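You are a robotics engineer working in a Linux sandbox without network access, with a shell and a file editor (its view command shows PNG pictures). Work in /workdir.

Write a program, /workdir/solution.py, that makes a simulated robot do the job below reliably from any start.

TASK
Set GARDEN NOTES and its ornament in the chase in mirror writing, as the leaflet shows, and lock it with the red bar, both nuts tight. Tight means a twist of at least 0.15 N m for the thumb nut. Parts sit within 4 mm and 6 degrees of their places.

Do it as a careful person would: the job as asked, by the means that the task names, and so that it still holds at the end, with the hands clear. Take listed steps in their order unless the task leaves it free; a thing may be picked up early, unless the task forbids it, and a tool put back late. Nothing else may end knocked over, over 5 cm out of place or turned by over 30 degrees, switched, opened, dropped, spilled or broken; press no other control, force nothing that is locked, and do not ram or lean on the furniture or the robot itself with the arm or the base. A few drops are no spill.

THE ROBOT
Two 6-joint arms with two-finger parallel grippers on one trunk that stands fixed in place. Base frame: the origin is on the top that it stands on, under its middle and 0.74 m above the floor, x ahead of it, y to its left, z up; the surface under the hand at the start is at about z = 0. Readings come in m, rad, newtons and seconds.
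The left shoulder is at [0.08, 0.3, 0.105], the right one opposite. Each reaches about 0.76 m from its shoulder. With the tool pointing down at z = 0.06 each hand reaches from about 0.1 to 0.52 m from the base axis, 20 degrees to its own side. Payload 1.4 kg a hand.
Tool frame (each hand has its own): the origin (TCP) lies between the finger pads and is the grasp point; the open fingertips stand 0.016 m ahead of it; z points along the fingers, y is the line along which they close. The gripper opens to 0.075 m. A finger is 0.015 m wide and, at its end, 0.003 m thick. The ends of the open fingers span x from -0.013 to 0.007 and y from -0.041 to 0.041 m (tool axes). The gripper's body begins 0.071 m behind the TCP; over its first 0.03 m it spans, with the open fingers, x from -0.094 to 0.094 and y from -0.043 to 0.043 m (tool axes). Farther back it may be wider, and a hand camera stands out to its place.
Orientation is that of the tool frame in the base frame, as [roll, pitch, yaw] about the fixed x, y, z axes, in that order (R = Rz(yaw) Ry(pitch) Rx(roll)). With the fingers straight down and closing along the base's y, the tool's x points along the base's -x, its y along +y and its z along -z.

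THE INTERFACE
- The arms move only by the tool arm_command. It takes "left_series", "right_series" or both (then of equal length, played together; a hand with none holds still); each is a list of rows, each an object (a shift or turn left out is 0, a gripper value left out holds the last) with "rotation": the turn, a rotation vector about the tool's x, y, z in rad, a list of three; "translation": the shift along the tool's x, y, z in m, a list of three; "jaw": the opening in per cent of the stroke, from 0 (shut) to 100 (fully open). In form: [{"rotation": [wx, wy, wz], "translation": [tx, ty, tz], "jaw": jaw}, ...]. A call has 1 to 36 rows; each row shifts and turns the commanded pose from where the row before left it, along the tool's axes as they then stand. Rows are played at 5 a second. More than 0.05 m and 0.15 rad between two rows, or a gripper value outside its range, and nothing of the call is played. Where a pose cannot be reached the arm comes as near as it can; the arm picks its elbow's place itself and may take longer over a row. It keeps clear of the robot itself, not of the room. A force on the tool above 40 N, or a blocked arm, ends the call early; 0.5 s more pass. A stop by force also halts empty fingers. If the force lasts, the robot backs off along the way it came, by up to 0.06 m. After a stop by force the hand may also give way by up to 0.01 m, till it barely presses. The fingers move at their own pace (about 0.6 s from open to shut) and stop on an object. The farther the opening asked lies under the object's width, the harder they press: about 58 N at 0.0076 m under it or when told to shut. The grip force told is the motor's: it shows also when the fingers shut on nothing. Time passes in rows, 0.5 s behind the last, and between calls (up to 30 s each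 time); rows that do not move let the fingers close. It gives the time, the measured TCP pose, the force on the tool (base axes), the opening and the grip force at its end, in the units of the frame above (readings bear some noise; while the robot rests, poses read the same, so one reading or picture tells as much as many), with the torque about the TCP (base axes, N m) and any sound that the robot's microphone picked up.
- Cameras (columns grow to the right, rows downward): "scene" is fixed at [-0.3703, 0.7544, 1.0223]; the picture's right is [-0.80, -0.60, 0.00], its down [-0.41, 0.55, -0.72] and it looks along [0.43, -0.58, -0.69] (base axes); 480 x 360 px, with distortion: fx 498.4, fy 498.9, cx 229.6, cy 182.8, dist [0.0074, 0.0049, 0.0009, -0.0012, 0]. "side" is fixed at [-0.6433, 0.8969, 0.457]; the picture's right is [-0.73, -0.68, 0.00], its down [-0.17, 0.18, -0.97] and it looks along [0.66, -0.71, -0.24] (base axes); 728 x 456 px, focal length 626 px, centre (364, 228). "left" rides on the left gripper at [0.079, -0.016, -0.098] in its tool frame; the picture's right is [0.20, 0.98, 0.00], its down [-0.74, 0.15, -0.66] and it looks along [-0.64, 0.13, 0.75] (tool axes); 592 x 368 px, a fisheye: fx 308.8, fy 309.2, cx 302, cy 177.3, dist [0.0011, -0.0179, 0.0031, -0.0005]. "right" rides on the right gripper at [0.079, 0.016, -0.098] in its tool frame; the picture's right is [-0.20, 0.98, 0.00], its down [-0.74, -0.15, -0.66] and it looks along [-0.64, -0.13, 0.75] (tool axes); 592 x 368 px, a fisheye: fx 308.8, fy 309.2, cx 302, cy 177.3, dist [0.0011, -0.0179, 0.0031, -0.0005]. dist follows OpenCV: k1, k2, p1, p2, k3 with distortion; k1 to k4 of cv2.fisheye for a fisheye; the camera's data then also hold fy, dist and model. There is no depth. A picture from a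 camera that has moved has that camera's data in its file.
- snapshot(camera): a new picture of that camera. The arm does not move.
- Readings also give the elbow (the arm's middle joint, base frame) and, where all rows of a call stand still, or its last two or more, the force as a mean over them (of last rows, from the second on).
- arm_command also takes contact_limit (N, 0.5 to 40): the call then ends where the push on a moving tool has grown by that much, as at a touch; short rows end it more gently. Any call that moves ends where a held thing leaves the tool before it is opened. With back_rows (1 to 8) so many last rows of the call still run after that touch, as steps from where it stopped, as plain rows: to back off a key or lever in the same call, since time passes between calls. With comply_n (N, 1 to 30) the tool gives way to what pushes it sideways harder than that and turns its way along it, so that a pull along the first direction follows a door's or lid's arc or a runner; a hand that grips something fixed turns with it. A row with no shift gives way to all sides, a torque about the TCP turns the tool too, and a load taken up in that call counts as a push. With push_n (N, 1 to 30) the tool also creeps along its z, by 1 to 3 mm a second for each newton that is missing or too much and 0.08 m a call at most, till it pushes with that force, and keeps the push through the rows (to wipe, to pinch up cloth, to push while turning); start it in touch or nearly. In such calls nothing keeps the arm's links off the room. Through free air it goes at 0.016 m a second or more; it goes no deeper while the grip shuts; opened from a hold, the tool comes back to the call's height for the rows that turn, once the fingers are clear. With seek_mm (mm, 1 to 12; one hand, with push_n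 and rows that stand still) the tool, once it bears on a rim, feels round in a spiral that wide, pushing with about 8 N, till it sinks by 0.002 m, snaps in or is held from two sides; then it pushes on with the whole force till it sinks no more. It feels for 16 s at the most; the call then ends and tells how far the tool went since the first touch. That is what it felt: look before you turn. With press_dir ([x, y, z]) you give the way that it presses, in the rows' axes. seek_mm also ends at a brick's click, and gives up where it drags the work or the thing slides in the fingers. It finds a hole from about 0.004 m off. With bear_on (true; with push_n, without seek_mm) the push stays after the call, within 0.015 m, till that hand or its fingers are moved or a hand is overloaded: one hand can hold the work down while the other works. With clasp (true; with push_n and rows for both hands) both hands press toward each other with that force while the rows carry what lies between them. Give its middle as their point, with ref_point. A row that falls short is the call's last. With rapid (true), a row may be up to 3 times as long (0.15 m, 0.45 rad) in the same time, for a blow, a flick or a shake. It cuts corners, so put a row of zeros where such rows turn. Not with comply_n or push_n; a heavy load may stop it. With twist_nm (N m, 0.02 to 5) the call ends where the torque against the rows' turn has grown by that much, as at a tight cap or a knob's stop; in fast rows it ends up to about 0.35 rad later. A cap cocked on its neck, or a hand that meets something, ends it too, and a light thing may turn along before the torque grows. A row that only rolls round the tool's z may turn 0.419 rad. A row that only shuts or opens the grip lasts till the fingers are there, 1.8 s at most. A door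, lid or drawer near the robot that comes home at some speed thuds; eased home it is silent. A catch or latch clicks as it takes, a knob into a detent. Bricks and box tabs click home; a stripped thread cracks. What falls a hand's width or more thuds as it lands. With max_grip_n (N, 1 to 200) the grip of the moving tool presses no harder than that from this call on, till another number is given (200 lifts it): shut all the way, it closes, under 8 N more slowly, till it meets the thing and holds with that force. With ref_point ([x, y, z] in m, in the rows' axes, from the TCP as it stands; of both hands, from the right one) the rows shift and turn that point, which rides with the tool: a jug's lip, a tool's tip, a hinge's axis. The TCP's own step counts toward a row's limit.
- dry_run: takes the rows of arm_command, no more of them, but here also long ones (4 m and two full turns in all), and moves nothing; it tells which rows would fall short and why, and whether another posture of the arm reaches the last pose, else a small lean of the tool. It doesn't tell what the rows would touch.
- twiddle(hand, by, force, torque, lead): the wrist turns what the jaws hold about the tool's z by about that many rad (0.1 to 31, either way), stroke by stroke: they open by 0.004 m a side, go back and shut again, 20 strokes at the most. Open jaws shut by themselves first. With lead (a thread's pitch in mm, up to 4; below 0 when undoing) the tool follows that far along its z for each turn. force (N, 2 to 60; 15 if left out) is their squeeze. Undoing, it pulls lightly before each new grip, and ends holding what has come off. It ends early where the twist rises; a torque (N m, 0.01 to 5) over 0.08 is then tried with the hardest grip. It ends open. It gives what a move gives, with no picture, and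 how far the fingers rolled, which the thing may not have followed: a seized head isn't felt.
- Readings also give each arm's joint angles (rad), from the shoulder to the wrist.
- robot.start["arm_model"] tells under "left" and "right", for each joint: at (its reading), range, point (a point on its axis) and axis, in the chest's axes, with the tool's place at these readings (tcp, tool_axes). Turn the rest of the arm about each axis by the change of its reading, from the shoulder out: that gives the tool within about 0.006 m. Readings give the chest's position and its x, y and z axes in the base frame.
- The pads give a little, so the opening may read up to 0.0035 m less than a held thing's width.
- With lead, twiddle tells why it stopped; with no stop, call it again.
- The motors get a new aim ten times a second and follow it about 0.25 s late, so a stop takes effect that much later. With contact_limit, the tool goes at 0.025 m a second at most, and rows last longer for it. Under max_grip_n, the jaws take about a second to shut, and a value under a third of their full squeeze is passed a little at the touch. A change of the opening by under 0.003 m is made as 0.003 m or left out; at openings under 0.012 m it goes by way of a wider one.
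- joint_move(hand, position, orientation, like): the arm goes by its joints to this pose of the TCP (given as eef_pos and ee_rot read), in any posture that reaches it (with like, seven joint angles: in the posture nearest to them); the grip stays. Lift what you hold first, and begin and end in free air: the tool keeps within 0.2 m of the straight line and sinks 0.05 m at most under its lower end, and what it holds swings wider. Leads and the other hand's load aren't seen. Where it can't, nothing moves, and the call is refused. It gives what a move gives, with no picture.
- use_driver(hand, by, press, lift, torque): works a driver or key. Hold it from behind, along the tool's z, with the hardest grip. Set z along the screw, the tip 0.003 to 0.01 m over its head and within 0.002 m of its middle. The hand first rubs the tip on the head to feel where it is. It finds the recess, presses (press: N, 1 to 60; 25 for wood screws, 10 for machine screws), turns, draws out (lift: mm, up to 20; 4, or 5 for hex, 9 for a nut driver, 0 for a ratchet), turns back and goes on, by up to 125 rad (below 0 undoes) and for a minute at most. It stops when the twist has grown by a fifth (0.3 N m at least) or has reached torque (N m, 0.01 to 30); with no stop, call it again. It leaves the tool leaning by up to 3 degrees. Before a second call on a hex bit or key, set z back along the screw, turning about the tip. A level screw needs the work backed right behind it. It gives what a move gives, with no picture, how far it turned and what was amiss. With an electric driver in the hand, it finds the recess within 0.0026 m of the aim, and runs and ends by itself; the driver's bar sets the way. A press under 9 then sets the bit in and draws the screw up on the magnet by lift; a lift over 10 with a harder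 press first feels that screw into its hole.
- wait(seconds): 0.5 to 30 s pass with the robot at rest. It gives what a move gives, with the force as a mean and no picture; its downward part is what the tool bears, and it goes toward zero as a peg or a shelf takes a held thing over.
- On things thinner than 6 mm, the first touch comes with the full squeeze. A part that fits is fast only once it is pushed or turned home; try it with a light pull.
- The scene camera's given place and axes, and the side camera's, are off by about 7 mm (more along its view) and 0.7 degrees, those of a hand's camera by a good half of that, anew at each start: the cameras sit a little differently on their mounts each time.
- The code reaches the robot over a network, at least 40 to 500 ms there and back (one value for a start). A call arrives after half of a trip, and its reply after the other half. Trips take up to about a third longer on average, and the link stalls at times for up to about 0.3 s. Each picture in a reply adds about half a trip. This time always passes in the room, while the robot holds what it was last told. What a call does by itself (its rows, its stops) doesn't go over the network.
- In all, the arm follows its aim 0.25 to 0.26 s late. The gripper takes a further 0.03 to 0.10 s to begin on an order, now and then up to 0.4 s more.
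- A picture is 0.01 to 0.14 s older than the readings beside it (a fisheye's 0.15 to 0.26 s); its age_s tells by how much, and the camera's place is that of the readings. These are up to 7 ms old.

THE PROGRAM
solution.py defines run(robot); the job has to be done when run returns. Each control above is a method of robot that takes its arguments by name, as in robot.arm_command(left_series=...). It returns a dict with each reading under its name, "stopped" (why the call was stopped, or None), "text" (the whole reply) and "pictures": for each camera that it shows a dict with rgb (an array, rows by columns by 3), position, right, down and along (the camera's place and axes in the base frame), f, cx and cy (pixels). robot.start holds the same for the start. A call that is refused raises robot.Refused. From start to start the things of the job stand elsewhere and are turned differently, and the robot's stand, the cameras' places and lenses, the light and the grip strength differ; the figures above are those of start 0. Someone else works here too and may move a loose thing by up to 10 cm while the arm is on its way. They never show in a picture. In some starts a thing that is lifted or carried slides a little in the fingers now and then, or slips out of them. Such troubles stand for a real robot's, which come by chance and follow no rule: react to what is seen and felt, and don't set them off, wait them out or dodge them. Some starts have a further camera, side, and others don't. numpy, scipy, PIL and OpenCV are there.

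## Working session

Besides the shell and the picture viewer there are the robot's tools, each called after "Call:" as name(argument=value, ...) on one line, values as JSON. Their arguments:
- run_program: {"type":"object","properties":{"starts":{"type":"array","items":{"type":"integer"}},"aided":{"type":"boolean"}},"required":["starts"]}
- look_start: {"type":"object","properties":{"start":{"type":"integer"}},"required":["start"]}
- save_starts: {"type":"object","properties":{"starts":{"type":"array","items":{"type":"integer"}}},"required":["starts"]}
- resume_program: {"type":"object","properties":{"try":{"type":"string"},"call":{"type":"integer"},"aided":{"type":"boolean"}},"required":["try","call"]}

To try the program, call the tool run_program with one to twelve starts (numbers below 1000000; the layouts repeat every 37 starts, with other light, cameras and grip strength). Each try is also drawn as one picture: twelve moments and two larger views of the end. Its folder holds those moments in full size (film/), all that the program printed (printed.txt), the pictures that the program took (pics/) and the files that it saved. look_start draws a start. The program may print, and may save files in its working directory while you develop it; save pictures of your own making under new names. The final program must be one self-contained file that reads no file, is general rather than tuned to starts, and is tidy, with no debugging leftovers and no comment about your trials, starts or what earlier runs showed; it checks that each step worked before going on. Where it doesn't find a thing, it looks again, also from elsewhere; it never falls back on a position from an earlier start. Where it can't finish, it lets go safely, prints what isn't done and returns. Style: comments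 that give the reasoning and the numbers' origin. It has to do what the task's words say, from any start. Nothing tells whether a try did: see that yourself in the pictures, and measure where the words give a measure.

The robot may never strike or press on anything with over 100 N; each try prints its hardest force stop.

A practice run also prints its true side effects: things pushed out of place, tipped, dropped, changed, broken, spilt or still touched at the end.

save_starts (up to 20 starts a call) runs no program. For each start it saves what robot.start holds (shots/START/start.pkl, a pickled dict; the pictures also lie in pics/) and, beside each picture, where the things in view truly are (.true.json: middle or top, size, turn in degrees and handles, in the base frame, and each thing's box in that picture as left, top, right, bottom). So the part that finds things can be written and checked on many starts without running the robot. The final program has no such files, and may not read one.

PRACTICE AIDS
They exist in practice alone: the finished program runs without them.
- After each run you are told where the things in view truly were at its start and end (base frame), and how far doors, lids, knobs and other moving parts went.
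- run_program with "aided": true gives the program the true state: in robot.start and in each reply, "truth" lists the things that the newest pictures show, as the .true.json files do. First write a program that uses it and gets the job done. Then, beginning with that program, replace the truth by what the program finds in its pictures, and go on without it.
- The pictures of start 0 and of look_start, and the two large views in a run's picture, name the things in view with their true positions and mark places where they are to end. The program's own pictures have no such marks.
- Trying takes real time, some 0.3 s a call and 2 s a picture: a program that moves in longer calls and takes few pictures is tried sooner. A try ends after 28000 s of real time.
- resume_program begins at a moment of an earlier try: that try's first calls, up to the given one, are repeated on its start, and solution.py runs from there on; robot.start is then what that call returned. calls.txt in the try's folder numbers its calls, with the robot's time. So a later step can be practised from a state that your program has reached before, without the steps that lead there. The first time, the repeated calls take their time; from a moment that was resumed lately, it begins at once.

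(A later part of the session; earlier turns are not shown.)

Call:
run_program(starts=[206,212,218,219,221,222])

```text
start 206: the program ran to its end; ended at 1506 s after 586 calls; force stops 0; side effects: none; picture: runs/031_start206/film.png
truly, at the start (base frame, m): type chase middle [0.43, -0.01, 0.013], turned -89.0 degrees; spacing stick middle [0.399, 0.169, 0.007], turned -3.0 degrees; letter g block middle [0.433, -0.285, 0.012], turned -60.0 degrees; letter a block middle [0.183, -0.09, 0.012], turned 176.0 degrees; letter r block middle [0.497, -0.276, 0.012], turned 126.0 degrees; letter d block middle [0.513, 0.25, 0.012], turned 0.0 degrees; letter e block middle [0.426, 0.33, 0.012], turned -68.0 degrees; letter n block middle [0.303, -0.125, 0.012], turned -45.0 degrees; spacing stick middle [0.362, 0.237, 0.007], turned 177.0 degrees; letter n block middle [0.26, 0.301, 0.012], turned -90.0 degrees; letter o block middle [0.563, -0.369, 0.012], turned 161.0 degrees; letter t block middle [0.208, 0.25, 0.012], turned -115.0 degrees; letter e block middle [0.157, -0.179, 0.012], turned -22.0 degrees; letter s block middle [0.356, -0.209, 0.012], turned -2.0 degrees; leaf block middle [0.274, 0.058, 0.012], turned -58.0 degrees; spacing stick middle [0.25, -0.306, 0.007], turned 40.0 degrees
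truly, at the end (base frame, m): type chase middle [0.431, -0.01, 0.013], turned -89.0 degrees; spacing stick middle [0.385, -0.01, 0.014], turned -89.0 degrees; letter g block middle [0.468, -0.075, 0.019], turned -89.0 degrees; letter a block middle [0.468, -0.046, 0.019], turned -89.0 degrees; letter r block middle [0.468, -0.018, 0.019], turned -89.0 degrees; letter d block middle [0.468, 0.007, 0.019], turned -89.0 degrees; letter e block middle [0.413, 0.005, 0.019], turned -89.0 degrees; letter n block middle [0.413, -0.074, 0.019], turned 91.0 degrees; spacing stick middle [0.44, -0.009, 0.014], turned 91.0 degrees; letter n block middle [0.467, 0.056, 0.019], turned 91.0 degrees; letter o block middle [0.413, -0.042, 0.019], turned -89.0 degrees; letter t block middle [0.413, -0.016, 0.019], turned -89.0 degrees; letter e block middle [0.467, 0.03, 0.019], turned -89.0 degrees; letter s block middle [0.412, 0.026, 0.019], turned -89.0 degrees; leaf block middle [0.412, 0.054, 0.019], turned -89.0 degrees; spacing stick middle [0.495, -0.008, 0.014], turned -89.0 degrees
[586] The forme is set and locked.

start 212: the program ran to its end; ended at 2179 s after 702 calls; force stops 0; side effects: none; picture: runs/031_start212/film.png
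truly, at the start (base frame, m): type chase middle [0.373, -0.007, 0.013], turned -95.0 degrees; spacing stick middle [0.24, 0.213, 0.007], turned -173.0 degrees; letter g block middle [0.335, -0.258, 0.012], turned 109.0 degrees; letter a block middle [0.322, -0.173, 0.012], turned -42.0 degrees; letter r block middle [0.249, -0.218, 0.012], turned -46.0 degrees; letter d block middle [0.394, 0.137, 0.012], turned 14.0 degrees; letter e block middle [0.249, 0.135, 0.012], turned -84.0 degrees; letter n block middle [0.428, -0.196, 0.012], turned 23.0 degrees; spacing stick middle [0.301, 0.309, 0.007], turned 19.0 degrees; letter n block middle [0.157, 0.062, 0.012], turned 16.0 degrees; letter o block middle [0.162, -0.292, 0.012], turned -3.0 degrees; letter t block middle [0.478, 0.186, 0.012], turned 49.0 degrees; letter e block middle [0.386, -0.301, 0.012], turned -170.0 degrees; letter s block middle [0.255, -0.325, 0.012], turned 74.0 degrees; leaf block middle [0.513, 0.297, 0.012], turned 163.0 degrees; spacing stick middle [0.459, -0.317, 0.007], turned 64.0 degrees
truly, at the end (base frame, m): type chase middle [0.373, -0.007, 0.013], turned -95.0 degrees; spacing stick middle [0.383, -0.008, 0.014], turned 85.0 degrees; letter g block middle [0.405, -0.075, 0.019], turned -95.0 degrees; letter a block middle [0.407, -0.047, 0.019], turned -95.0 degrees; letter r block middle [0.41, -0.019, 0.019], turned -95.0 degrees; letter d block middle [0.412, 0.006, 0.019], turned -95.0 degrees; letter e block middle [0.414, 0.029, 0.019], turned -95.0 degrees; letter n block middle [0.428, -0.196, 0.012], turned 23.0 degrees; spacing stick middle [0.438, -0.013, 0.014], turned -95.0 degrees; letter n block middle [0.416, 0.055, 0.019], turned 85.0 degrees;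 letter o block middle [0.162, -0.292, 0.012], turned -3.0 degrees; letter t block middle [0.478, 0.186, 0.012], turned 49.0 degrees; letter e block middle [0.386, -0.301, 0.012], turned -170.0 degrees; letter s block middle [0.273, -0.226, 0.011], turned -86.0 degrees; leaf block middle [0.361, 0.058, 0.019], turned -95.0 degrees; spacing stick middle [0.459, -0.317, 0.007], turned 64.0 degrees
[66] stick: the stick has slipped
[291] S: the S has slipped
[410] S: no S is to be found
[525] S: no S is to be found
[642] S: no S is to be found
dev cap

start 218: the program ran to its end; ended at 2044 s after 855 calls; force stops 0; side effects: none; picture: runs/031_start218/film.png
truly, at the start (base frame, m): type chase middle [0.402, -0.066, 0.013], turned 178.0 degrees; spacing stick middle [0.444, 0.263, 0.007], turned -176.0 degrees; letter g block middle [0.376, -0.239, 0.012], turned -176.0 degrees; letter a block middle [0.442, 0.121, 0.012], turned 90.0 degrees; letter r block middle [0.388, 0.078, 0.012], turned -33.0 degrees; letter d block middle [0.126, 0.136, 0.012], turned -62.0 degrees; letter e block middle [0.315, 0.07, 0.012], turned 69.0 degrees; letter n block middle [0.249, -0.221, 0.012], turned 156.0 degrees; spacing stick middle [0.414, 0.357, 0.007], turned 11.0 degrees; letter n block middle [0.153, -0.058, 0.012], turned -134.0 degrees; letter o block middle [0.314, -0.347, 0.012], turned -36.0 degrees; letter t block middle [0.18, 0.369, 0.012], turned 33.0 degrees; letter e block middle [0.242, -0.02, 0.012], turned 15.0 degrees; letter s block middle [0.148, -0.217, 0.012], turned -158.0 degrees; leaf block middle [0.253, 0.145, 0.012], turned 99.0 degrees; spacing stick middle [0.463, -0.347, 0.007], turned -101.0 degrees
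truly, at the end (base frame, m): type chase middle [0.402, -0.065, 0.013], turned 177.0 degrees; spacing stick middle [0.403, -0.02, 0.014], turned 177.0 degrees; letter g block middle [0.335, -0.1, 0.019], turned 177.0 degrees; letter a block middle [0.364, -0.101, 0.019], turned 177.0 degrees; letter r block middle [0.391, -0.102, 0.019], turned 177.0 degrees; letter d block middle [0.417, -0.103, 0.019], turned 177.0 degrees; letter e block middle [0.439, -0.104, 0.019], turned 177.0 degrees; letter n block middle [0.465, -0.105, 0.019], turned 177.0 degrees; spacing stick middle [0.402, -0.075, 0.014], turned -3.0 degrees; letter n block middle [0.34, -0.045, 0.019], turned 177.0 degrees; letter o block middle [0.37, -0.046, 0.019], turned -3.0 degrees; letter t block middle [0.396, -0.047, 0.019], turned 177.0 degrees; letter e block middle [0.418, -0.048, 0.019], turned 177.0 degrees; letter s block middle [0.438, -0.049, 0.019], turned 177.0 degrees; leaf block middle [0.466, -0.05, 0.019], turned 177.0 degrees; spacing stick middle [0.399, -0.13, 0.014], turned -3.0 degrees
[78] stick: the stick does not lie between the walls
[81] stick: the stick does not lie as it seemed to
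[201] D: the D lies 4 mm off its place
[261] R: the R lies 4 mm off its place
[414] S: the S does not lie as it seemed to
[515] T: the T lies 4 mm off its place
[662] bar: something is in the way, 5 mm too high
dev cap

start 219: the program ran to its end; ended at 1490 s after 576 calls; force stops 0; side effects: none; picture: runs/031_start219/film.png
truly, at the start (base frame, m): type chase middle [0.34, -0.091, 0.013], turned 3.0 degrees; spacing stick middle [0.31, 0.205, 0.007], turned -88.0 degrees; letter g block middle [0.36, -0.412, 0.012], turned -38.0 degrees; letter a block middle [0.431, 0.086, 0.012], turned 98.0 degrees; letter r block middle [0.202, -0.367, 0.012], turned -152.0 degrees; letter d block middle [0.234, 0.199, 0.012], turned 8.0 degrees; letter e block middle [0.494, 0.156, 0.012], turned 35.0 degrees; letter n block middle [0.256, -0.292, 0.012], turned 118.0 degrees; spacing stick middle [0.491, 0.263, 0.007], turned 12.0 degrees; letter n block middle [0.332, 0.086, 0.012], turned 6.0 degrees; letter o block middle [0.484, -0.168, 0.012], turned -121.0 degrees; letter t block middle [0.141, 0.014, 0.012], turned -18.0 degrees; letter e block middle [0.32, -0.283, 0.012], turned 93.0 degrees; letter s block middle [0.477, -0.41, 0.012], turned -56.0 degrees; leaf block middle [0.117, -0.093, 0.012], turned 91.0 degrees; spacing stick middle [0.409, -0.324, 0.007], turned 3.0 degrees
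truly, at the end (base frame, m): type chase middle [0.34, -0.091, 0.013], turned 3.0 degrees; spacing stick middle [0.342, -0.136, 0.014], turned -177.0 degrees; letter g block middle [0.403, -0.05, 0.019], turned 3.0 degrees; letter a block middle [0.374, -0.052, 0.019], turned 3.0 degrees; letter r block middle [0.347, -0.053, 0.019], turned 3.0 degrees; letter d block middle [0.322, -0.054, 0.019], turned 3.0 degrees; letter e block middle [0.326, -0.109, 0.019], turned 3.0 degrees; letter n block middle [0.273, -0.057, 0.019], turned -177.0 degrees; spacing stick middle [0.339, -0.081, 0.014], turned 3.0 degrees; letter n block middle [0.404, -0.105, 0.019], turned 3.0 degrees; letter o block middle [0.373, -0.107, 0.019], turned -177.0 degrees; letter t block middle [0.347, -0.108, 0.019], turned 3.0 degrees; letter e block middle [0.299, -0.055, 0.019], turned 3.0 degrees; letter s block middle [0.305, -0.11, 0.019], turned 3.0 degrees; leaf block middle [0.277, -0.111, 0.019], turned 3.0 degrees; spacing stick middle [0.336, -0.026, 0.014], turned 3.0 degrees
[576] The forme is set and locked.

start 221: the program ran to its end; ended at 1722 s after 679 calls; force stops 0; side effects: none; picture: runs/031_start221/film.png
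truly, at the start (base frame, m): type chase middle [0.366, -0.027, 0.013], turned -91.0 degrees; spacing stick middle [0.217, 0.228, 0.007], turned 176.0 degrees; letter g block middle [0.487, -0.114, 0.012], turned -92.0 degrees; letter a block middle [0.528, 0.219, 0.012], turned 158.0 degrees; letter r block middle [0.253, -0.197, 0.012], turned -3.0 degrees; letter d block middle [0.47, 0.13, 0.012], turned 93.0 degrees; letter e block middle [0.17, 0.036, 0.012], turned 106.0 degrees; letter n block middle [0.188, -0.293, 0.012], turned 93.0 degrees; spacing stick middle [0.288, 0.312, 0.007], turned 169.0 degrees; letter n block middle [0.091, 0.139, 0.012], turned -93.0 degrees; letter o block middle [0.447, -0.214, 0.012], turned -46.0 degrees; letter t block middle [0.252, 0.141, 0.012], turned 20.0 degrees; letter e block middle [0.454, -0.306, 0.012], turned -62.0 degrees; letter s block middle [0.427, -0.156, 0.012], turned 36.0 degrees; leaf block middle [0.414, 0.303, 0.012], turned -54.0 degrees; spacing stick middle [0.38, -0.28, 0.007], turned -94.0 degrees
truly, at the end (base frame, m): type chase middle [0.365, -0.027, 0.013], turned -91.0 degrees; spacing stick middle [0.32, -0.025, 0.014], turned 89.0 degrees; letter g block middle [0.401, -0.093, 0.019], turned -91.0 degrees; letter a block middle [0.402, -0.064, 0.019], turned -91.0 degrees; letter r block middle [0.402, -0.037, 0.019], turned -91.0 degrees; letter d block middle [0.403, -0.011, 0.019], turned -91.0 degrees; letter e block middle [0.403, 0.012, 0.019], turned -91.0 degrees; letter n block middle [0.404, 0.037, 0.019], turned -91.0 degrees; spacing stick middle [0.375, -0.027, 0.014], turned 89.0 degrees; letter n block middle [0.346, -0.091, 0.019], turned -91.0 degrees; letter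 o block middle [0.347, -0.059, 0.019], turned 89.0 degrees; letter t block middle [0.347, -0.033, 0.019], turned -91.0 degrees; letter e block middle [0.348, -0.012, 0.019], turned -91.0 degrees; letter s block middle [0.348, 0.009, 0.019], turned -91.0 degrees; leaf block middle [0.349, 0.037, 0.019], turned -91.0 degrees; spacing stick middle [0.43, -0.029, 0.014], turned 89.0 degrees
[121] E: the E does not lie as it seemed to
[679] The forme is set and locked.

start 222: the program ran to its end; ended at 1475 s after 645 calls; force stops 0; side effects: none; picture: runs/031_start222/film.png
truly, at the start (base frame, m): type chase middle [0.375, -0.03, 0.013], turned -90.0 degrees; spacing stick middle [0.314, 0.156, 0.007], turned 1.0 degrees; letter g block middle [0.253, -0.224, 0.012], turned -4.0 degrees; letter a block middle [0.477, 0.105, 0.012], turned 167.0 degrees; letter r block middle [0.124, -0.184, 0.012], turned 136.0 degrees; letter d block middle [0.185, 0.041, 0.012], turned -117.0 degrees; letter e block middle [0.271, 0.222, 0.012], turned 113.0 degrees; letter n block middle [0.421, -0.417, 0.012], turned -118.0 degrees; spacing stick middle [0.332, 0.347, 0.007], turned 173.0 degrees; letter n block middle [0.118, -0.011, 0.012], turned 47.0 degrees; letter o block middle [0.497, -0.15, 0.012], turned -58.0 degrees; letter t block middle [0.423, 0.239, 0.012], turned -170.0 degrees; letter e block middle [0.397, -0.163, 0.012], turned -150.0 degrees; letter s block middle [0.123, -0.074, 0.012], turned -45.0 degrees; leaf block middle [0.242, -0.083, 0.012], turned 63.0 degrees; spacing stick middle [0.457, -0.273, 0.007], turned -78.0 degrees
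truly, at the end (base frame, m): type chase middle [0.375, -0.03, 0.013], turned -90.0 degrees; spacing stick middle [0.329, -0.029, 0.014], turned -90.0 degrees; letter g block middle [0.412, -0.095, 0.019], turned -90.0 degrees; letter a block middle [0.412, -0.066, 0.019], turned -90.0 degrees; letter r block middle [0.412, -0.039, 0.019], turned -90.0 degrees; letter d block middle [0.412, -0.014, 0.019], turned -90.0 degrees; letter e block middle [0.357, -0.015, 0.019], turned -90.0 degrees; letter n block middle [0.357, -0.093, 0.019], turned 90.0 degrees; spacing stick middle [0.384, -0.029, 0.014], turned 90.0 degrees; letter n block middle [0.412, 0.035, 0.019], turned 90.0 degrees; letter o block middle [0.357, -0.062, 0.019], turned -90.0 degrees; letter t block middle [0.357, -0.036, 0.019], turned -90.0 degrees; letter e block middle [0.412, 0.009, 0.019], turned -90.0 degrees; letter s block middle [0.357, 0.006, 0.019], turned -90.0 degrees; leaf block middle [0.357, 0.034, 0.019], turned -90.0 degrees; spacing stick middle [0.439, -0.029, 0.014], turned 90.0 degrees
[45] stick: the stick does not lie as it seemed to
[53] stick: the stick does not lie as it seemed to
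[242] stick: the stick does not lie as it seemed to
[645] The forme is set and locked.
```

```bash
cd /workdir; cat dev/show.py; grep -n -E '=====|!!|TAKE|END' runs/031_start218/log.txt | cut -c1-150 | head -90
```

```text
# show.py run n1 n2 ... [k=1.3] [raw] [re] -> /tmp/m1.png
exec(open('/workdir/dev/S.py').read())
a=sys.argv[2:];k=float(([x[2:] for x in a if x.startswith('k=')]+[1.3])[0]);ns=[int(x) for x in a if x.isdigit()]
ims=[draw(r,k,dots='raw' not in a,label='raw' not in a,st=replay(r) if 're' in a else None) for r in recs(sys.argv[1],ns)]
sheet(ims,1 if len(ims)==1 else 2 if len(ims)<=4 or k>1 else 3)
45:===== 0 stick call 44 t 122 real 198 moves 135 pics 28 n 14 cpu 33
46:TAKE stick right 2 -16  cost 1.7 [ 453.4 -353.6] 
81:!! stick: the stick does not lie between the walls
82:===== 0 stick call 78 t 204 real 346 moves 263 pics 40 n 21 cpu 41
83:TAKE stick right 2 -8  cost 5.5 [ 390.1 -125.1] 
87:!! stick: the stick does not lie as it seemed to
89:===== 0 stick call 82 t 217 real 369 moves 281 pics 42 n 22 cpu 44
92:TAKE stick right 2 -8  cost 2.8 [ 388.9 -127.6] 
136:===== 1 N call 126 t 309 real 521 moves 415 pics 54 n 30 cpu 51
137:TAKE N right 2 -8  cost 0.9 [ 240.8 -225.3] 
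159:===== 2 E call 146 t 354 real 604 moves 490 pics 58 n 33 cpu 54
160:TAKE E left 2 0  cost 3.8 [311.5  65.4] spot[320.  60.]
176:TAKE E right 2 -8  cost 0.8 [315.6  60.4] 
200:===== 3 D call 183 t 440 real 722 moves 597 pics 65 n 38 cpu 58
201:TAKE D right 2 -8  cost 1.2 [123.1 135.7] 
220:!! D: the D lies 4 mm off its place
221:===== 3 D call 201 t 483 real 798 moves 665 pics 71 n 41 cpu 62
222:TAKE D right 2 0  cost 6.3 [ 410.7 -105.3] 
248:===== 4 R call 225 t 531 real 897 moves 756 pics 75 n 44 cpu 65
249:TAKE R left 0 0  cost 3.9 [385.4  73.1] spot[320.  60.]
265:TAKE R right 2 -8  cost 0.7 [318.5  59.9] 
287:!! R: the R lies 4 mm off its place
289:===== 4 R call 262 t 619 real 1042 moves 889 pics 82 n 49 cpu 69
290:TAKE R right 2 0  cost 6.7 [ 385.6 -103.3] 
320:===== 5 A call 290 t 676 real 1158 moves 996 pics 88 n 53 cpu 72
321:TAKE A left 2 -24  cost 2.4 [440.1 115.2] 
349:===== 6 G call 316 t 739 real 1273 moves 1104 pics 93 n 56 cpu 75
350:TAKE G right 2 0  cost 0.4 [ 368.1 -242.9] 
374:===== 7 stick call 338 t 787 real 1362 moves 1184 pics 98 n 59 cpu 78
375:TAKE stick left 0 0  cost 9.1 [415.  353.6] spot[340.  60.]
391:TAKE stick right 2 -8  cost 5.6 [339.1  60. ] 
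422:===== 8 leaf call 382 t 884 real 1537 moves 1341 pics 110 n 67 cpu 85
423:TAKE leaf left 2 -32  cost 3.1 [249.9 143.4] 
452:===== 9 S call 409 t 948 real 1656 moves 1453 pics 114 n 70 cpu 88
453:TAKE S right 0 8  cost 4.1 [ 140.8 -218.6] spot[ 180. -200.]
459:!! S: the S does not lie as it seemed to
461:===== 9 S call 415 t 965 real 1685 moves 1478 pics 116 n 71 cpu 90
462:TAKE S right 2 8  cost 4.2 [ 140.9 -218.3] spot[ 180. -200.]
477:TAKE S right 2 -8  cost 0.9 [ 177.4 -200.5] 
496:===== 10 E call 446 t 1028 real 1807 moves 1589 pics 123 n 76 cpu 94
497:TAKE E left 2 -24  cost 3.0 [236.7 -23. ] 
526:===== 11 T call 473 t 1097 real 1934 moves 1708 pics 128 n 79 cpu 97
527:TAKE T left 3 8  cost 4.6 [180.8 368.6] spot[320.  80.]
541:TAKE T right 2 0  cost 0.8 [317.4  79.6] 
571:!! T: the T lies 4 mm off its place
572:===== 11 T call 515 t 1204 real 2110 moves 1869 pics 138 n 85 cpu 102
573:TAKE T left 2 -24  cost 4.7 [387.4 -52.6] 
605:===== 12 O call 545 t 1277 real 2228 moves 1980 pics 142 n 88 cpu 106
606:TAKE O right 2 -16  cost 1.3 [ 304.9 -351.4] 
635:===== 13 N call 572 t 1338 real 2323 moves 2065 pics 147 n 92 cpu 109
636:TAKE N right 2 8  cost 0.5 [147.5 -59.7] 
657:===== 14 stick call 591 t 1377 real 2402 moves 2137 pics 152 n 95 cpu 112
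658:TAKE stick left 2 -16  cost 6.1 [444.6 259.1] 
693:===== 15 bar call 624 t 1453 real 2538 moves 2261 pics 159 n 100 cpu 116
694:TAKE bar left 2 -16  cost 3.4 [385.  208.7] 
733:!! bar: something is in the way, 5 mm too high
741:===== 15 bar call 669 t 1556 real 2736 moves 2443 pics 170 n 107 cpu 122
742:TAKE bar right 2 -16  cost 4.0 [381.6  62.6] 
786:===== 16 nut call 711 t 1642 real 2862 moves 2555 pics 177 n 112 cpu 129
787:TAKE nut right 0 -16  cost 9.2 [ 220.8 -152.5] 
923:===== 17 nut call 845 t 2019 real 3560 moves 3232 pics 191 n 122 cpu 135
924:TAKE nut right 0 0  cost 3.1 [ 184.3 -284.1] 
936:END t 2044 real 3600
```

```bash
cd /workdir; awk '/===== 9 /{f=1} f' runs/031_start212/log.txt | head -40 | cut -c1-200
```

```text
===== 9 S call 279 t 658 real 1164 moves 987 pics 89 n 56 cpu 87
TAKE S right 2 -16  cost 1.6 [ 250.8 -329. ] 
280 665 l take.travel.park   lag [ -3  -3   3   7  -8 -22] F [-1  0  1] M0.00 w45.9 
281 666 r travel.aims_for.reset_aim joint_move  lag [0 0 0 0 0 0] F [ 0 -1 -1] M0.01 w45.9 
282 670 r take.take.travel   lag [ -1   0   3 -10   9   8] F [-1  0  0] M0.02 w45.9 
283 673 r take.take.shake   lag [ 7  9 -1 -7  4  3] F [1 1 0] M-0.03 w45.9 
284 LOOK r take.take.confirm 19 E:15/0.44   
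285 675 r take.lower.descend   lag [  5   4   2 -12   9  15] F [0 0 1] M-0.01 w45.9 
286 678 r take.settle.shake   lag [-4  6 -1 -1  5  2] F [ 0 -1  0] M0.02 w45.9 
287 680 r take.settle.shake   lag [ 0  4 -1 -3  7  0] F [-1  0  0] M0.03 w45.9 
288 682 r fetch.take.take   lag [-2  2 -1 -3  5 -2] F [2 0 0] M0.00 w32.7 
289 683 r take.take.rise   lag [ 2  4 -5  7  2  1] F [ 0  0 -1] M0.01 w32.7 
290 685 r bring.carry.travel   lag [  782   732  -828  -102  -443 -2037] F [-2 -1 -1] M0.03 w0.0 STOP stopped in row 5 (right hand): the held thing left the tool; the commanded pose is now the measure
291 686 r carry.travel.reset_aim joint_move  lag [0 0 0 2 2 9] F [-1 -1  0] M0.02 w0.0 
!! S: the S has slipped
292 687 r work.free_hand   lag [0 0 0 2 2 5] F [-1 -1  0] M0.05 w7.9 
===== 9 S call 292 t 687 real 1208 moves 1026 pics 91 n 57 cpu 90
293 694 r survey.glance.travel   lag [ -1  -5   4   7 -10   7] F [3 0 1] M0.00 w0.0 
294 LOOK r work.survey.glance 17 E+:79/0.77  LOST E N wall-443
295 700 r survey.glance.travel   lag [  1   5   1  -2 -10   0] F [-2  0 -1] M-0.03 w0.0 
296 LOOK r work.survey.glance 17 E+:88/0.79  LOST E wall-442
297 705 r survey.glance.travel   lag [-3 -2 -2 -4 -5 -5] F [2 0 1] M0.00 w0.0 
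298 LOOK r work.survey.glance 17    wall-443
299 711 r survey.glance.travel   lag [ 2  0  2 -9 -8 -2] F [1 1 1] M-0.06 w0.0 
300 LOOK r work.survey.glance 17    wall-444
301 719 r glance.travel.park   lag [  6  -1   2 -11  -5 -16] F [0 0 0] M-0.03 w0.0 
302 720 l travel.aims_for.reset_aim joint_move  lag [0 0 0 0 0 0] F [-1  0  0] M0.02 w45.9 
303 725 l survey.glance.travel   lag [ -2   3   1  -5  14 -10] F [0 0 0] M-0.02 w0.0 
304 LOOK l work.survey.glance 17    wall-444
305 731 l survey.glance.travel   lag [  5   2   2 -10  -5  -6] F [1 1 2] M-0.07 w0.0 
306 LOOK l work.survey.glance 17    wall-444
307 739 l glance.travel.park   lag [ 12   2  -2 -10  16  36] F [0 0 1] M-0.01 w0.0 
308 740 r travel.aims_for.reset_aim joint_move  lag [ 2  0  0  0 -2 -2] F [ 0  0 -1] M-0.03 w0.0 
309 742 r survey.glance.travel   lag [ -3  10 -11  12  -5   0] F [-3 -1 -1] M0.04 w0.0 
310 LOOK r work.survey.glance 18 chase:95/0.89 stick:25/0.28 N+:99/0.82   wall-445
311 748 r survey.glance.travel   lag [-1  0  1 -4 -3  0] F [1 0 1] M-0.01 w0.0 
312 LOOK r work.survey.glance 18 chase:104/0.86 N:30/0.58 stick:41/0.28   wall-444
313 754 r glance.travel.park   lag [ 1 -6  3 -2 -5 -2] F [0 0 0] M-0.03 w0.0 
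314 755 l travel.aims_for.reset_aim joint_move  lag [ 0  0  0 -1  0  2] F [-1  0 -1] M0.04 w0.0 
315 757 l survey.glance.travel   lag [ 0 -2 -1 -3  6  4] F [-1 -1  0] M0.01 w0.0 
```

```bash
cd /workdir; sed -n '46,81p;200,248p' runs/031_start218/log.txt | cut -c1-170 | sed 's/lag \[[^]]*\]//'
```

```text
TAKE stick right 2 -16  cost 1.7 [ 453.4 -353.6] 
45 134 l take.travel.park    F [-1 -1  2] M0.00 w0.0 
46 135 r travel.aims_for.reset_aim joint_move   F [0 1 0] M0.01 w0.0 
47 140 r take.take.travel    F [0 0 0] M0.01 w33.1 
48 142 r take.take.shake    F [-1  1 -1] M0.00 w33.1 
49 LOOK r take.take.confirm 19    
50 145 r take.settle.shake    F [3 0 0] M-0.04 w33.1 
51 148 r take.settle.shake    F [-1  0  0] M-0.03 w33.1 
52 150 r take.lower.descend    F [0 0 1] M0.01 w33.1 
53 152 r take.settle.shake    F [0 1 0] M-0.03 w33.1 
54 155 r take.settle.shake    F [3 0 0] M0.02 w33.1 
55 157 r take.settle.shake    F [-2  0 -1] M0.03 w33.1 
56 159 r fetch.take.take    F [5 0 1] M-0.01 w19.8 
57 161 r take.take.rise    F [ 1  0 -2] M0.02 w19.8 
58 165 r bring.carry.travel  H[ 2.2 -4.5 34.9  0.4 -0.2 -0.4]  F [2 1 1] M-0.02 w19.8 
59 LOOK r bring.carry.follow 19 chase:81/0.92 stick*:64/0.45 held[ 0.7  0.  -0.1  0.   0.  -0. ]  
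60 169 r hover.settle.shake  H[-2.  -8.5 32.6  0.1  4.7  0.2]  F [1 0 0] M0.01 w19.8 
61 171 r hover.settle.shake  H[-1.8 -5.9 31.   0.2  4.7 -0.1]  F [2 2 0] M0.00 w19.8 
62 174 r hover.settle.shake  H[-4.2 -7.5 33.8 -0.1  5.2 -0.1]  F [-2  0  0] M0.00 w19.8 
63 LOOK r lay_stick.hover.follow 19 chase:107/0.91 stick*:63/0.71 held[-7.7  0.2  1.9  0.1 -0.6 -0.4]  
64 177 r hover.settle.shake  H[-5.8 -5.6 32.7  0.2  5.3 -0.2]  F [0 0 0] M0.00 w19.8 
65 180 r hover.settle.shake  H[-4.3 -7.3 33.9  0.3  5.1  0.2]  F [-1  0  0] M-0.03 w19.8 
66 LOOK r lay_stick.hover.follow 19 chase:108/0.90 stick*:64/0.56 held[-12.3   0.4   0.2   0.2  -3.8  -0.6]  
67 183 r hover.settle.shake  H[-1.8 -7.4 33.7 -0.1  4.7  0.1]  F [1 1 0] M-0.03 w19.8 
68 186 r hover.settle.shake  H[-4.5 -7.8 34.4 -0.2  5.  -0.1]  F [0 0 1] M0.03 w19.8 
69 LOOK r lay_stick.hover.follow 19 chase:107/0.93 stick*:64/0.80 held[-11.1   0.2   2.8   0.3  -0.7  -0.5]  
70 188 r lay_stick.lower.descend  H[-2.4 -6.3  8.5  0.1  4.6 -0. ]  F [0 0 2] M-0.01 w19.8 
71 191 r set_stick.lay_stick.shake  H[ 3.5 -6.   8.5  0.3  4.7 -0.1]  F [2 2 0] M0.01 w19.8 
72 195 r work.set_stick.lay_stick  H[ 0.6 -8.2  5.1  0.   1.4 -0.4]  F [-4 -1  3] M-0.02 w19.8 
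73 196 r work.set_stick.lay_stick  H[ 0.  -7.5  4.3 -0.1  0.9 -0.5]  F [-5 -1  9] M-0.05 w19.8 
74 198 r lay_stick.release.let_go  T[16.1 -7.3 22.4]  F [0 0 0] M0.01 w24.7 
75 200 r release.let_go.rise  T[13.6 -9.9 55.4]  F [ 0  0 -2] M0.04 w24.7 
76 LOOK r set_stick.lay_stick.release 19 chase:149/0.88 stick:83/0.41   
77 204 r review.glance.travel    F [2 1 2] M0.01 w0.0 
78 LOOK r set_stick.review.glance 19 chase:260/0.93   wall-445
!! stick: the stick does not lie between the walls
===== 3 D call 183 t 440 real 722 moves 597 pics 65 n 38 cpu 58
TAKE D right 2 -8  cost 1.2 [123.1 135.7] 
184 448 r take.take.travel    F [0 1 2] M-0.04 w45.6 
185 451 r take.take.shake    F [-1 -2 -1] M-0.01 w45.6 
186 LOOK r take.take.confirm 19    
187 454 r take.lower.descend    F [0 1 1] M-0.07 w45.6 
188 457 r take.settle.shake    F [-1  1  0] M0.01 w45.6 
189 460 r take.settle.shake    F [0 0 0] M-0.04 w45.6 
190 461 r fetch.take.take    F [ 1 -1  1] M0.01 w33.1 
191 463 r take.take.rise    F [ 0  0 -2] M-0.01 w33.1 
192 468 r bring.carry.travel  H[ 7.  -5.7 40.5 -0.5 -0.4  0.6]  F [0 0 2] M-0.01 w33.1 
193 471 r hover.settle.shake  H[ 4.6 -4.5 29.4 -0.1 -0.1 -0.1]  F [-2 -1  0] M0.00 w33.1 
194 LOOK r set_block.hover.follow 19 chase:94/0.91 D*:69/0.66 held[-0.3  0.  -0.8  0.1 -0.7 -0.1]  
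195 474 r set_block.lower.descend  H[ 5.7 -3.1 -0.   0.5 -0.5 -0.2]  F [-2 -2  0] M-0.01 w33.1 
196 476 r work.set_block  H[-0.2 -0.4  2.6 -0.6 -0.4 -0.7]  F [-4  0  0] M0.01 w33.1 
197 478 r work.set_block.shake  H[-0.2 -1.7  2.4 -0.7 -0.5  0. ]  F [0 1 0] M0.02 w33.1 
198 480 r work.set_block  H[ 1.  -2.9  0.2 -0.7 -0.4  0.3]  F [2 2 3] M0.00 w33.1 
199 481 r set_block.release.let_go  T[ 1.9 -7.  30.9]  F [1 2 0] M0.02 w45.6 
200 483 r release.let_go.rise  T[ 0.7 -7.2 62.3]  F [ 0  0 -2] M0.04 w46.0 
201 LOOK r work.set_block.release 19 chase:91/0.91   
!! D: the D lies 4 mm off its place
===== 3 D call 201 t 483 real 798 moves 665 pics 71 n 41 cpu 62
TAKE D right 2 0  cost 6.3 [ 410.7 -105.3] 
202 488 r take.take.travel  T[-1.2 -4.2 70.7]  F [-3 -2 -1] M-0.01 w46.0 
203 491 r take.take.shake  T[-0.  -3.1 57.9]  F [-2 -1 -1] M0.01 w46.0 
204 LOOK r take.take.confirm 19 chase:87/0.89   
205 494 r take.lower.descend  T[ 2.4 -1.9 33.4]  F [-3 -1  0] M0.00 w46.0 STOP stopped in row 7 (right hand): the force on the tool changed b
206 495 r lower.descend.reset_aim joint_move T[ 2.3 -1.9 34.2]  F [0 1 0] M0.04 w46.0 
207 496 r take.lower.descend  T[ 2.7 -2.8 31.8]  F [-2 -1  8] M0.00 w46.0 
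208 499 r take.settle.shake  T[ 2.6 -2.9 32.3]  F [-3  0  5] M-0.04 w46.0 
209 501 r take.settle.shake  T[ 1.7 -1.5 32.4]  F [-1 -1  6] M0.03 w46.0 
210 504 r take.settle.shake  T[ 2.5 -2.9 32.8]  F [3 1 7] M0.02 w46.0 
211 506 r take.settle.shake  T[ 1.9 -2.6 32.3]  F [-3 -2  5] M-0.06 w46.0 
212 508 r fetch.take.take  T[ 2.6 -1.  32. ]  F [1 1 9] M-0.01 w32.7 
213 510 r take.take.rise  H[-4.9 -3.6 39.8  0.2  0.7 -0.1]  F [-2 -2  0] M0.02 w32.7 
214 512 r bring.carry.travel  H[ 2.5 -5.8 32.3  0.3  0.1  0.5]  F [3 1 1] M-0.02 w32.7 
215 514 r hover.settle.shake  H[ 3.7 -4.5 23.   0.2  0.1 -0.1]  F [2 1 0] M-0.02 w32.7 
216 517 r hover.settle.shake  H[ 2.8 -5.6 25.9 -0.2  0.4  0. ]  F [2 1 0] M-0.04 w32.7 
217 520 r hover.settle.shake  H[ 5.  -4.9 27.   0.1  0.1  0. ]  F [2 0 0] M0.03 w32.7 
218 LOOK r set_block.hover.follow 19 chase:91/0.85 E:15/0.25 D*:84/0.71 held[-1.6  0.2  1.9  0.  -1.   0.3]  
219 522 r set_block.lower.descend  H[ 5.3 -5.1  0.4  0.   0.2 -0.2]  F [1 0 2] M-0.01 w32.7 
220 524 r work.set_block  H[-0.8 -0.4  3.7 -0.4 -0.2 -0.2]  F [-4 -1 -1] M-0.05 w32.7 
221 527 r work.set_block.shake  H[-0.9  1.7  0.8 -0.4 -0.4 -0.1]  F [2 2 5] M0.02 w32.7 
222 528 r work.set_block  H[ 0.4  0.1  0.5 -0.6 -0.2  0.2]  F [0 0 5] M0.04 w32.7 
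223 529 r set_block.release.let_go  T[ 0.7 -1.5 32.8]  F [0 0 4] M0.00 w45.6 
224 531 r release.let_go.rise  T[ 0.1 -1.6 64.3]  F [ 0  0 -1] M0.00 w46.0 
225 LOOK r work.set_block.release 19 chase:88/0.90   
DONE 3 D [-0.4 -0.4  0.1 -0.   0.   0.3] 120/0.83
===== 4 R call 225 t 531 real 897 moves 756 pics 75 n 44 cpu 65
```

```bash
cd /workdir; python3 dev/show.py 031_start218 193 201 219 225 k=1.3
```

```text
(no output)
```

View /tmp/m1.png

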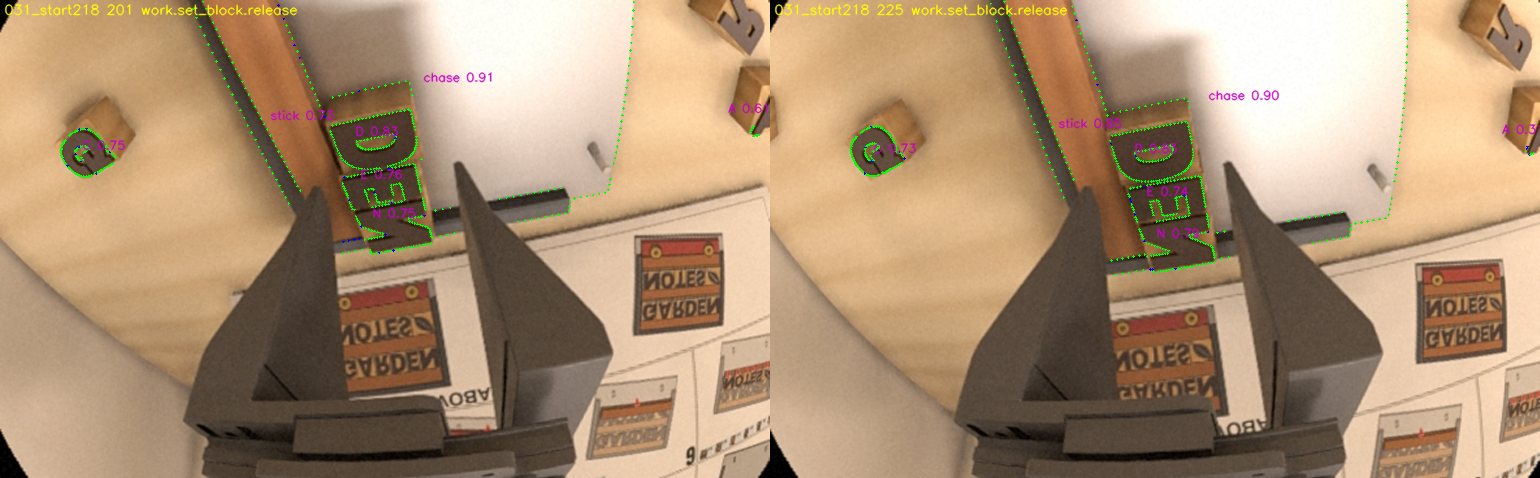

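```bash
cd /workdir; grep -E '^(19[2-9]|25[3-9]|26[01]|50[7-9]|51[0-5]) ' runs/031_start218/log.txt | cut -c1-170; echo; sed -n '693,742p' runs/031_start218/log.txt | cut -c1-170 | sed 's/lag \[[^]]*\]//'
```

```text
192 468 r bring.carry.travel  H[ 7.  -5.7 40.5 -0.5 -0.4  0.6] lag [  1   5   6 -10  10  11] F [0 0 2] M-0.01 w33.1 
193 471 r hover.settle.shake  H[ 4.6 -4.5 29.4 -0.1 -0.1 -0.1] lag [ 3 -1  7 -6  1  2] F [-2 -1  0] M0.00 w33.1 
194 LOOK r set_block.hover.follow 19 chase:94/0.91 D*:69/0.66 held[-0.3  0.  -0.8  0.1 -0.7 -0.1]  
195 474 r set_block.lower.descend  H[ 5.7 -3.1 -0.   0.5 -0.5 -0.2] lag [  1  -3  14 -21  -7  -3] F [-2 -2  0] M-0.01 w33.1 
196 476 r work.set_block  H[-0.2 -0.4  2.6 -0.6 -0.4 -0.7] lag [ -1   5  -4  -1  11 -14] F [-4  0  0] M0.01 w33.1 
197 478 r work.set_block.shake  H[-0.2 -1.7  2.4 -0.7 -0.5  0. ] lag [-3  0  3 -4 15 -4] F [0 1 0] M0.02 w33.1 
198 480 r work.set_block  H[ 1.  -2.9  0.2 -0.7 -0.4  0.3] lag [-2  1  6 -5 13  1] F [2 2 3] M0.00 w33.1 
199 481 r set_block.release.let_go  T[ 1.9 -7.  30.9] lag [-2  1  8  6 30 -8] F [1 2 0] M0.02 w45.6 
253 LOOK r set_block.hover.follow 19 chase:92/0.90 R*:78/0.74 held[-0.2 -0.3 -1.8  0.  -1.1 -0.3]  
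254 605 r hover.settle.shake  H[ 4.2 -5.1 29.4  0.   0.3  0. ] lag [-1  1  0 -1 -3  0] F [2 1 0] M0.00 w33.1 
255 608 r set_block.lower.descend  H[ 5.5 -3.2  0.9  0.2  0.1 -0.1] lag [ 1  8 -5 -6 -6  1] F [0 1 0] M0.00 w33.1 
256 610 r work.set_block  H[-0.7 -1.3  3.3 -0.7 -0.2 -0.3] lag [-4  5 -4  0 11 -9] F [-4  0  0] M-0.04 w33.1 
257 612 r work.set_block.shake  H[-1.  -1.6  3.2 -0.7 -0.4 -0.1] lag [-4  0  3 -5 12 -6] F [1 1 0] M-0.01 w33.1 
258 613 r work.set_block  H[ 1.1 -2.9  0.5 -0.6 -0.4  0.3] lag [-4  0  5 -7 13  0] F [1 1 0] M0.00 w33.1 
259 615 r set_block.release.let_go  T[ 1.7 -7.3 29.6] lag [-4  1  3  9 29 -9] F [-1  1  0] M-0.01 w45.6 
260 617 r release.let_go.rise  T[ 0.3 -7.4 62.5] lag [-1 -5 -3  7 -6 -1] F [ 0  0 -1] M0.01 w46.0 
261 LOOK r work.set_block.release 19 chase:90/0.91   
507 1190 r hover.settle.shake  H[ 2.8 -4.7 28.6 -0.   0.2 -0.2] lag [ 5  1 -5  5 -4  2] F [-2 -1  0] M0.02 w33.1 
508 1192 r hover.settle.shake  H[ 4.3 -4.1 27.9  0.   0.2 -0.1] lag [  5   7 -16  11  -4   1] F [-3 -2  0] M0.04 w33.1 
509 1195 r set_block.lower.descend  H[ 6.  -6.2  2.5  0.1 -0.   0.3] lag [ 0  5  0 -8 -6  2] F [0 0 2] M-0.03 w33.1 
510 1197 r work.set_block  H[ 1.3  0.1  4.1 -0.  -0.6 -0.3] lag [-2  6 -8 -6  4 -9] F [-5 -1  0] M-0.05 w33.1 
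511 1199 r work.set_block.shake  H[ 0.4  0.5  4.7 -0.2 -0.9 -0. ] lag [  2   1   2 -13  10   0] F [-4 -2  0] M-0.03 w33.1 
512 1200 r work.set_block  H[ 3.4 -0.   2.6 -0.2 -1.3  0.2] lag [  3  -2   8 -24  13   5] F [3 2 6] M0.02 w33.1 
513 1202 r set_block.release.let_go  T[-0.7 -1.4 29. ] lag [  2   5  -3 -10  17   1] F [3 3 6] M0.02 w46.0 
514 1204 r release.let_go.rise  T[-1.7 -3.2 66.4] lag [ 1  4  1  5 -3  3] F [-3 -2 -1] M0.03 w46.0 
515 LOOK r work.set_block.release 19 chase:95/0.89   

===== 15 bar call 624 t 1453 real 2538 moves 2261 pics 159 n 100 cpu 116
TAKE bar left 2 -16  cost 3.4 [385.  208.7] 
625 1460 l take.take.travel    F [2 0 0] M0.02 w36.1 
626 1462 l take.take.shake    F [ 2 -1  0] M-0.03 w36.1 
627 LOOK l take.take.confirm 19 chase:19/0.57   
628 1466 l take.settle.shake    F [ 3 -1  0] M-0.02 w36.1 
629 1469 l take.settle.shake    F [1 1 1] M-0.01 w36.1 
630 1472 l take.lower.descend    F [-1  1  4] M0.02 w36.1 STOP stopped in row 8 (left hand): the force on the tool changed by as much as was 
631 1473 l lower.descend.reset_aim joint_move   F [-1  0  1] M0.03 w36.1 
632 1476 l take.settle.shake    F [ 2 -1  0] M0.02 w36.1 
633 1478 l take.settle.shake    F [0 0 0] M-0.01 w36.1 
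634 1481 l take.settle.shake    F [ 2 -1  0] M-0.02 w36.1 
635 1484 l take.settle.shake    F [-1  1  0] M-0.03 w36.1 
636 1486 l fetch.take.take    F [1 0 0] M0.02 w23.2 
637 1487 l take.take.rise    F [-1 -1 -2] M0.00 w23.2 
638 1491 l bring.carry.travel  H[ 2.7 -1.2 35.1  0.1  0.  -0.8]  F [-2  2 -1] M-0.03 w23.2 
639 LOOK l bring.carry.follow 19 chase:38/0.96 bar*:90/0.91 held[-0.4  0.4  1.2 -0.1 -0.3  0.3]  
640 1494 l hover.settle.shake  H[ 1.5  2.4 20.5 -0.1 -0.2 -0.4]  F [ 2 -2  0] M-0.02 w23.2 
641 1497 l hover.settle.shake  H[ 1.  -1.7 20.8 -0.2 -0.1  0.1]  F [0 0 0] M-0.02 w23.2 
642 1500 l hover.settle.shake  H[ 2.  -1.5 19.9 -0.3 -0.2 -0.2]  F [ 3 -2  0] M0.01 w23.2 
643 1503 l hover.settle.shake  H[ 3.1 -1.7 19.7 -0.4 -0.4 -0.1]  F [ 3 -2 -1] M-0.02 w23.2 
644 LOOK l lay_bar.hover.follow 19 chase:34/0.96 bar*:90/0.68 held[-0.6  0.5  1.6 -0.3 -0.6  0.2]  
645 1506 l hover.settle.shake  H[-2.6  1.7 23.9  0.3  0.6  0.1]  F [ 0  2 -1] M0.02 w23.2 
646 1509 l hover.settle.shake  H[-0.2 -0.4 22.  -0.   0.   0.1]  F [-1  0 -2] M0.05 w23.2 
647 1512 l set_bar.lay_bar.shake  H[ 1.3 -1.4 16.7  0.   0.   0.1]  F [ 2 -3  4] M0.02 w23.2 
648 1515 l set_bar.lay_bar.shake  H[ 1.1  0.5 17.   0.2  0.2 -0.1]  F [ 1 -1  0] M0.00 w23.2 
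649 1518 l hover.settle.shake  H[ 0.4 -0.  21.9  0.1  0.1  0. ]  F [-2  2 -2] M0.03 w23.2 
650 LOOK l lay_bar.hover.follow 19 chase:37/0.97 bar*:89/0.85 held[-0.2  0.5  1.9 -0.4 -2.2  0.4]  
651 1521 l hover.settle.shake  H[ 1.1 -0.1 21.9  0.   0.2 -0. ]  F [-2  2 -1] M-0.01 w23.2 
652 1524 l hover.settle.shake  H[ 0.3  0.5 22.1  0.1  0.3 -0. ]  F [-2  2 -2] M0.00 w23.2 
653 1527 l set_bar.lay_bar.shake  H[-1.8  1.4 17.5  0.3  0.4  0. ]  F [-2  2  0] M0.00 w23.2 
654 1530 l set_bar.lay_bar.shake  H[-1.3  2.2 17.4  0.3  0.4  0. ]  F [-1  1  2] M0.01 w23.2 
655 1532 l hover.settle.shake  H[ 1.1  0.9 23.1 -0.1 -0.1 -0.1]  F [ 2 -1 -1] M0.04 w23.2 
656 LOOK l lay_bar.hover.follow 19 chase:36/0.95 bar*:89/0.85 held[-0.3  0.5  2.  -0.4 -2.3  0.4]  
657 1536 l set_bar.lay_bar.shake  H[ 0.3  0.  15.9  0.1  0.2  0.1]  F [ 1 -1  3] M0.02 w23.2 
658 1539 l set_bar.lay_bar.shake  H[ 0.4 -0.  15.9 -0.   0.1  0.3]  F [ 1 -1  1] M-0.01 w23.2 
659 1540 l lay_bar.lower.descend  H[-0.5  0.7 16.4  0.3  0.5  0.3]  F [-4  3 -1] M0.01 w23.2 STOP stopped in row 2 (left hand): the force on the to
660 1541 l lower.descend.reset_aim joint_move H[-0.5  0.1 16.1  0.2  0.4  0.3]  F [ 0 -1 -1] M-0.02 w23.2 
661 1543 l lay_bar.lower.descend  H[-1.2  0.2 15.9  0.1  0.4  0.3]  F [0 0 1] M-0.02 w23.2 STOP stopped in row 3 (left hand): the force on the tool
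662 1544 l lower.descend.reset_aim joint_move H[-1.6  0.5 16.5  0.1  0.5  0.3]  F [-2  2 -1] M-0.01 w23.2 
!! bar: something is in the way, 5 mm too high
663 1546 l work.free_hand.rise  H[-3.2  0.3 43.9  0.3  0.5  0.4]  F [-2  2 -4] M0.04 w23.2 
664 1549 l put_down.carry.travel    F [ 3 -2  0] M0.01 w23.2 
665 LOOK l put_down.carry.follow 19 chase:38/0.87 bar*:89/0.86 held[-0.4  0.5  2.  -0.4 -2.4  0.4]  
666 1553 l put_down.lower.descend    F [ 0 -1  3] M0.08 w23.2 
667 1554 l put_down.release.let_go    F [0 0 1] M0.02 w36.1 
668 1556 l release.let_go.rise    F [ 1 -1 -1] M0.02 w36.1 
669 LOOK l free_hand.put_down.release 19 chase:29/0.83 N:54/0.59   
===== 15 bar call 669 t 1556 real 2736 moves 2443 pics 170 n 107 cpu 122
TAKE bar right 2 -16  cost 4.0 [381.6  62.6] 
```

```bash
cd /workdir; python3 dev/show.py 031_start212 284 294 296 298 k=1.3
```

```text
(no output)
```

View /tmp/m1.png

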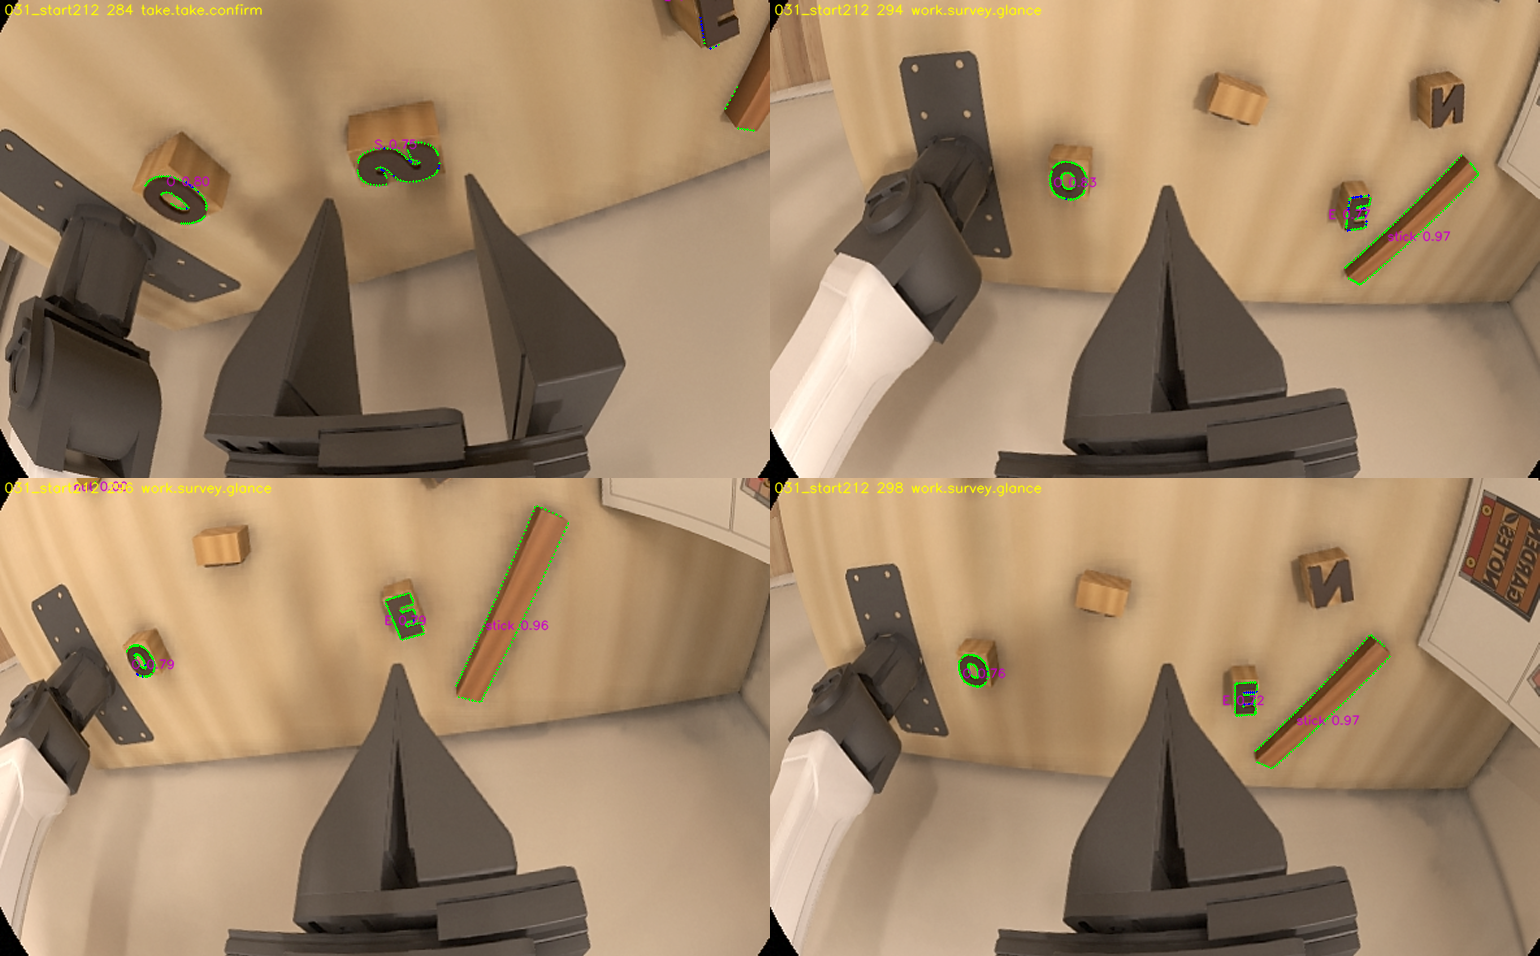

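```bash
cd /workdir; for r in 02[0-9] 031; do for d in runs/${r}_start*; do [ -f $d/printed.txt ] && s=$(grep -o 'the [A-Za-z]* has slipped' $d/printed.txt | awk '{print $2}' | tr '\n' ' ') && [ -n "$s" ] && echo "$d: $s | $(tail -1 $d/printed.txt | cut -c1-60)"; done; done; ls -d runs/02[0-9]_start* runs/031* | wc -l
```

```text
runs/020_start0: E  | [157] Not done: E, D, R, A, G, stick, leaf, S, E, T, O, N, s
runs/021_start49: nut nut  | [1206] Not done: nut
runs/024_start170: stick  | [723] The forme is set and locked.
runs/025_start198: R  | [1528] Not done: nut
runs/025_start199: nut  | [694] The forme is set and locked.
runs/025_start202: E T  | [673] The forme is set and locked.
runs/026_start204: stick  | [448] stick: something is in the way, 10 mm too high
runs/029_start210: stick  | [650] The forme is set and locked.
runs/029_start213: nut  | [613] The forme is set and locked.
runs/031_start212: stick S  | dev cap
66
```

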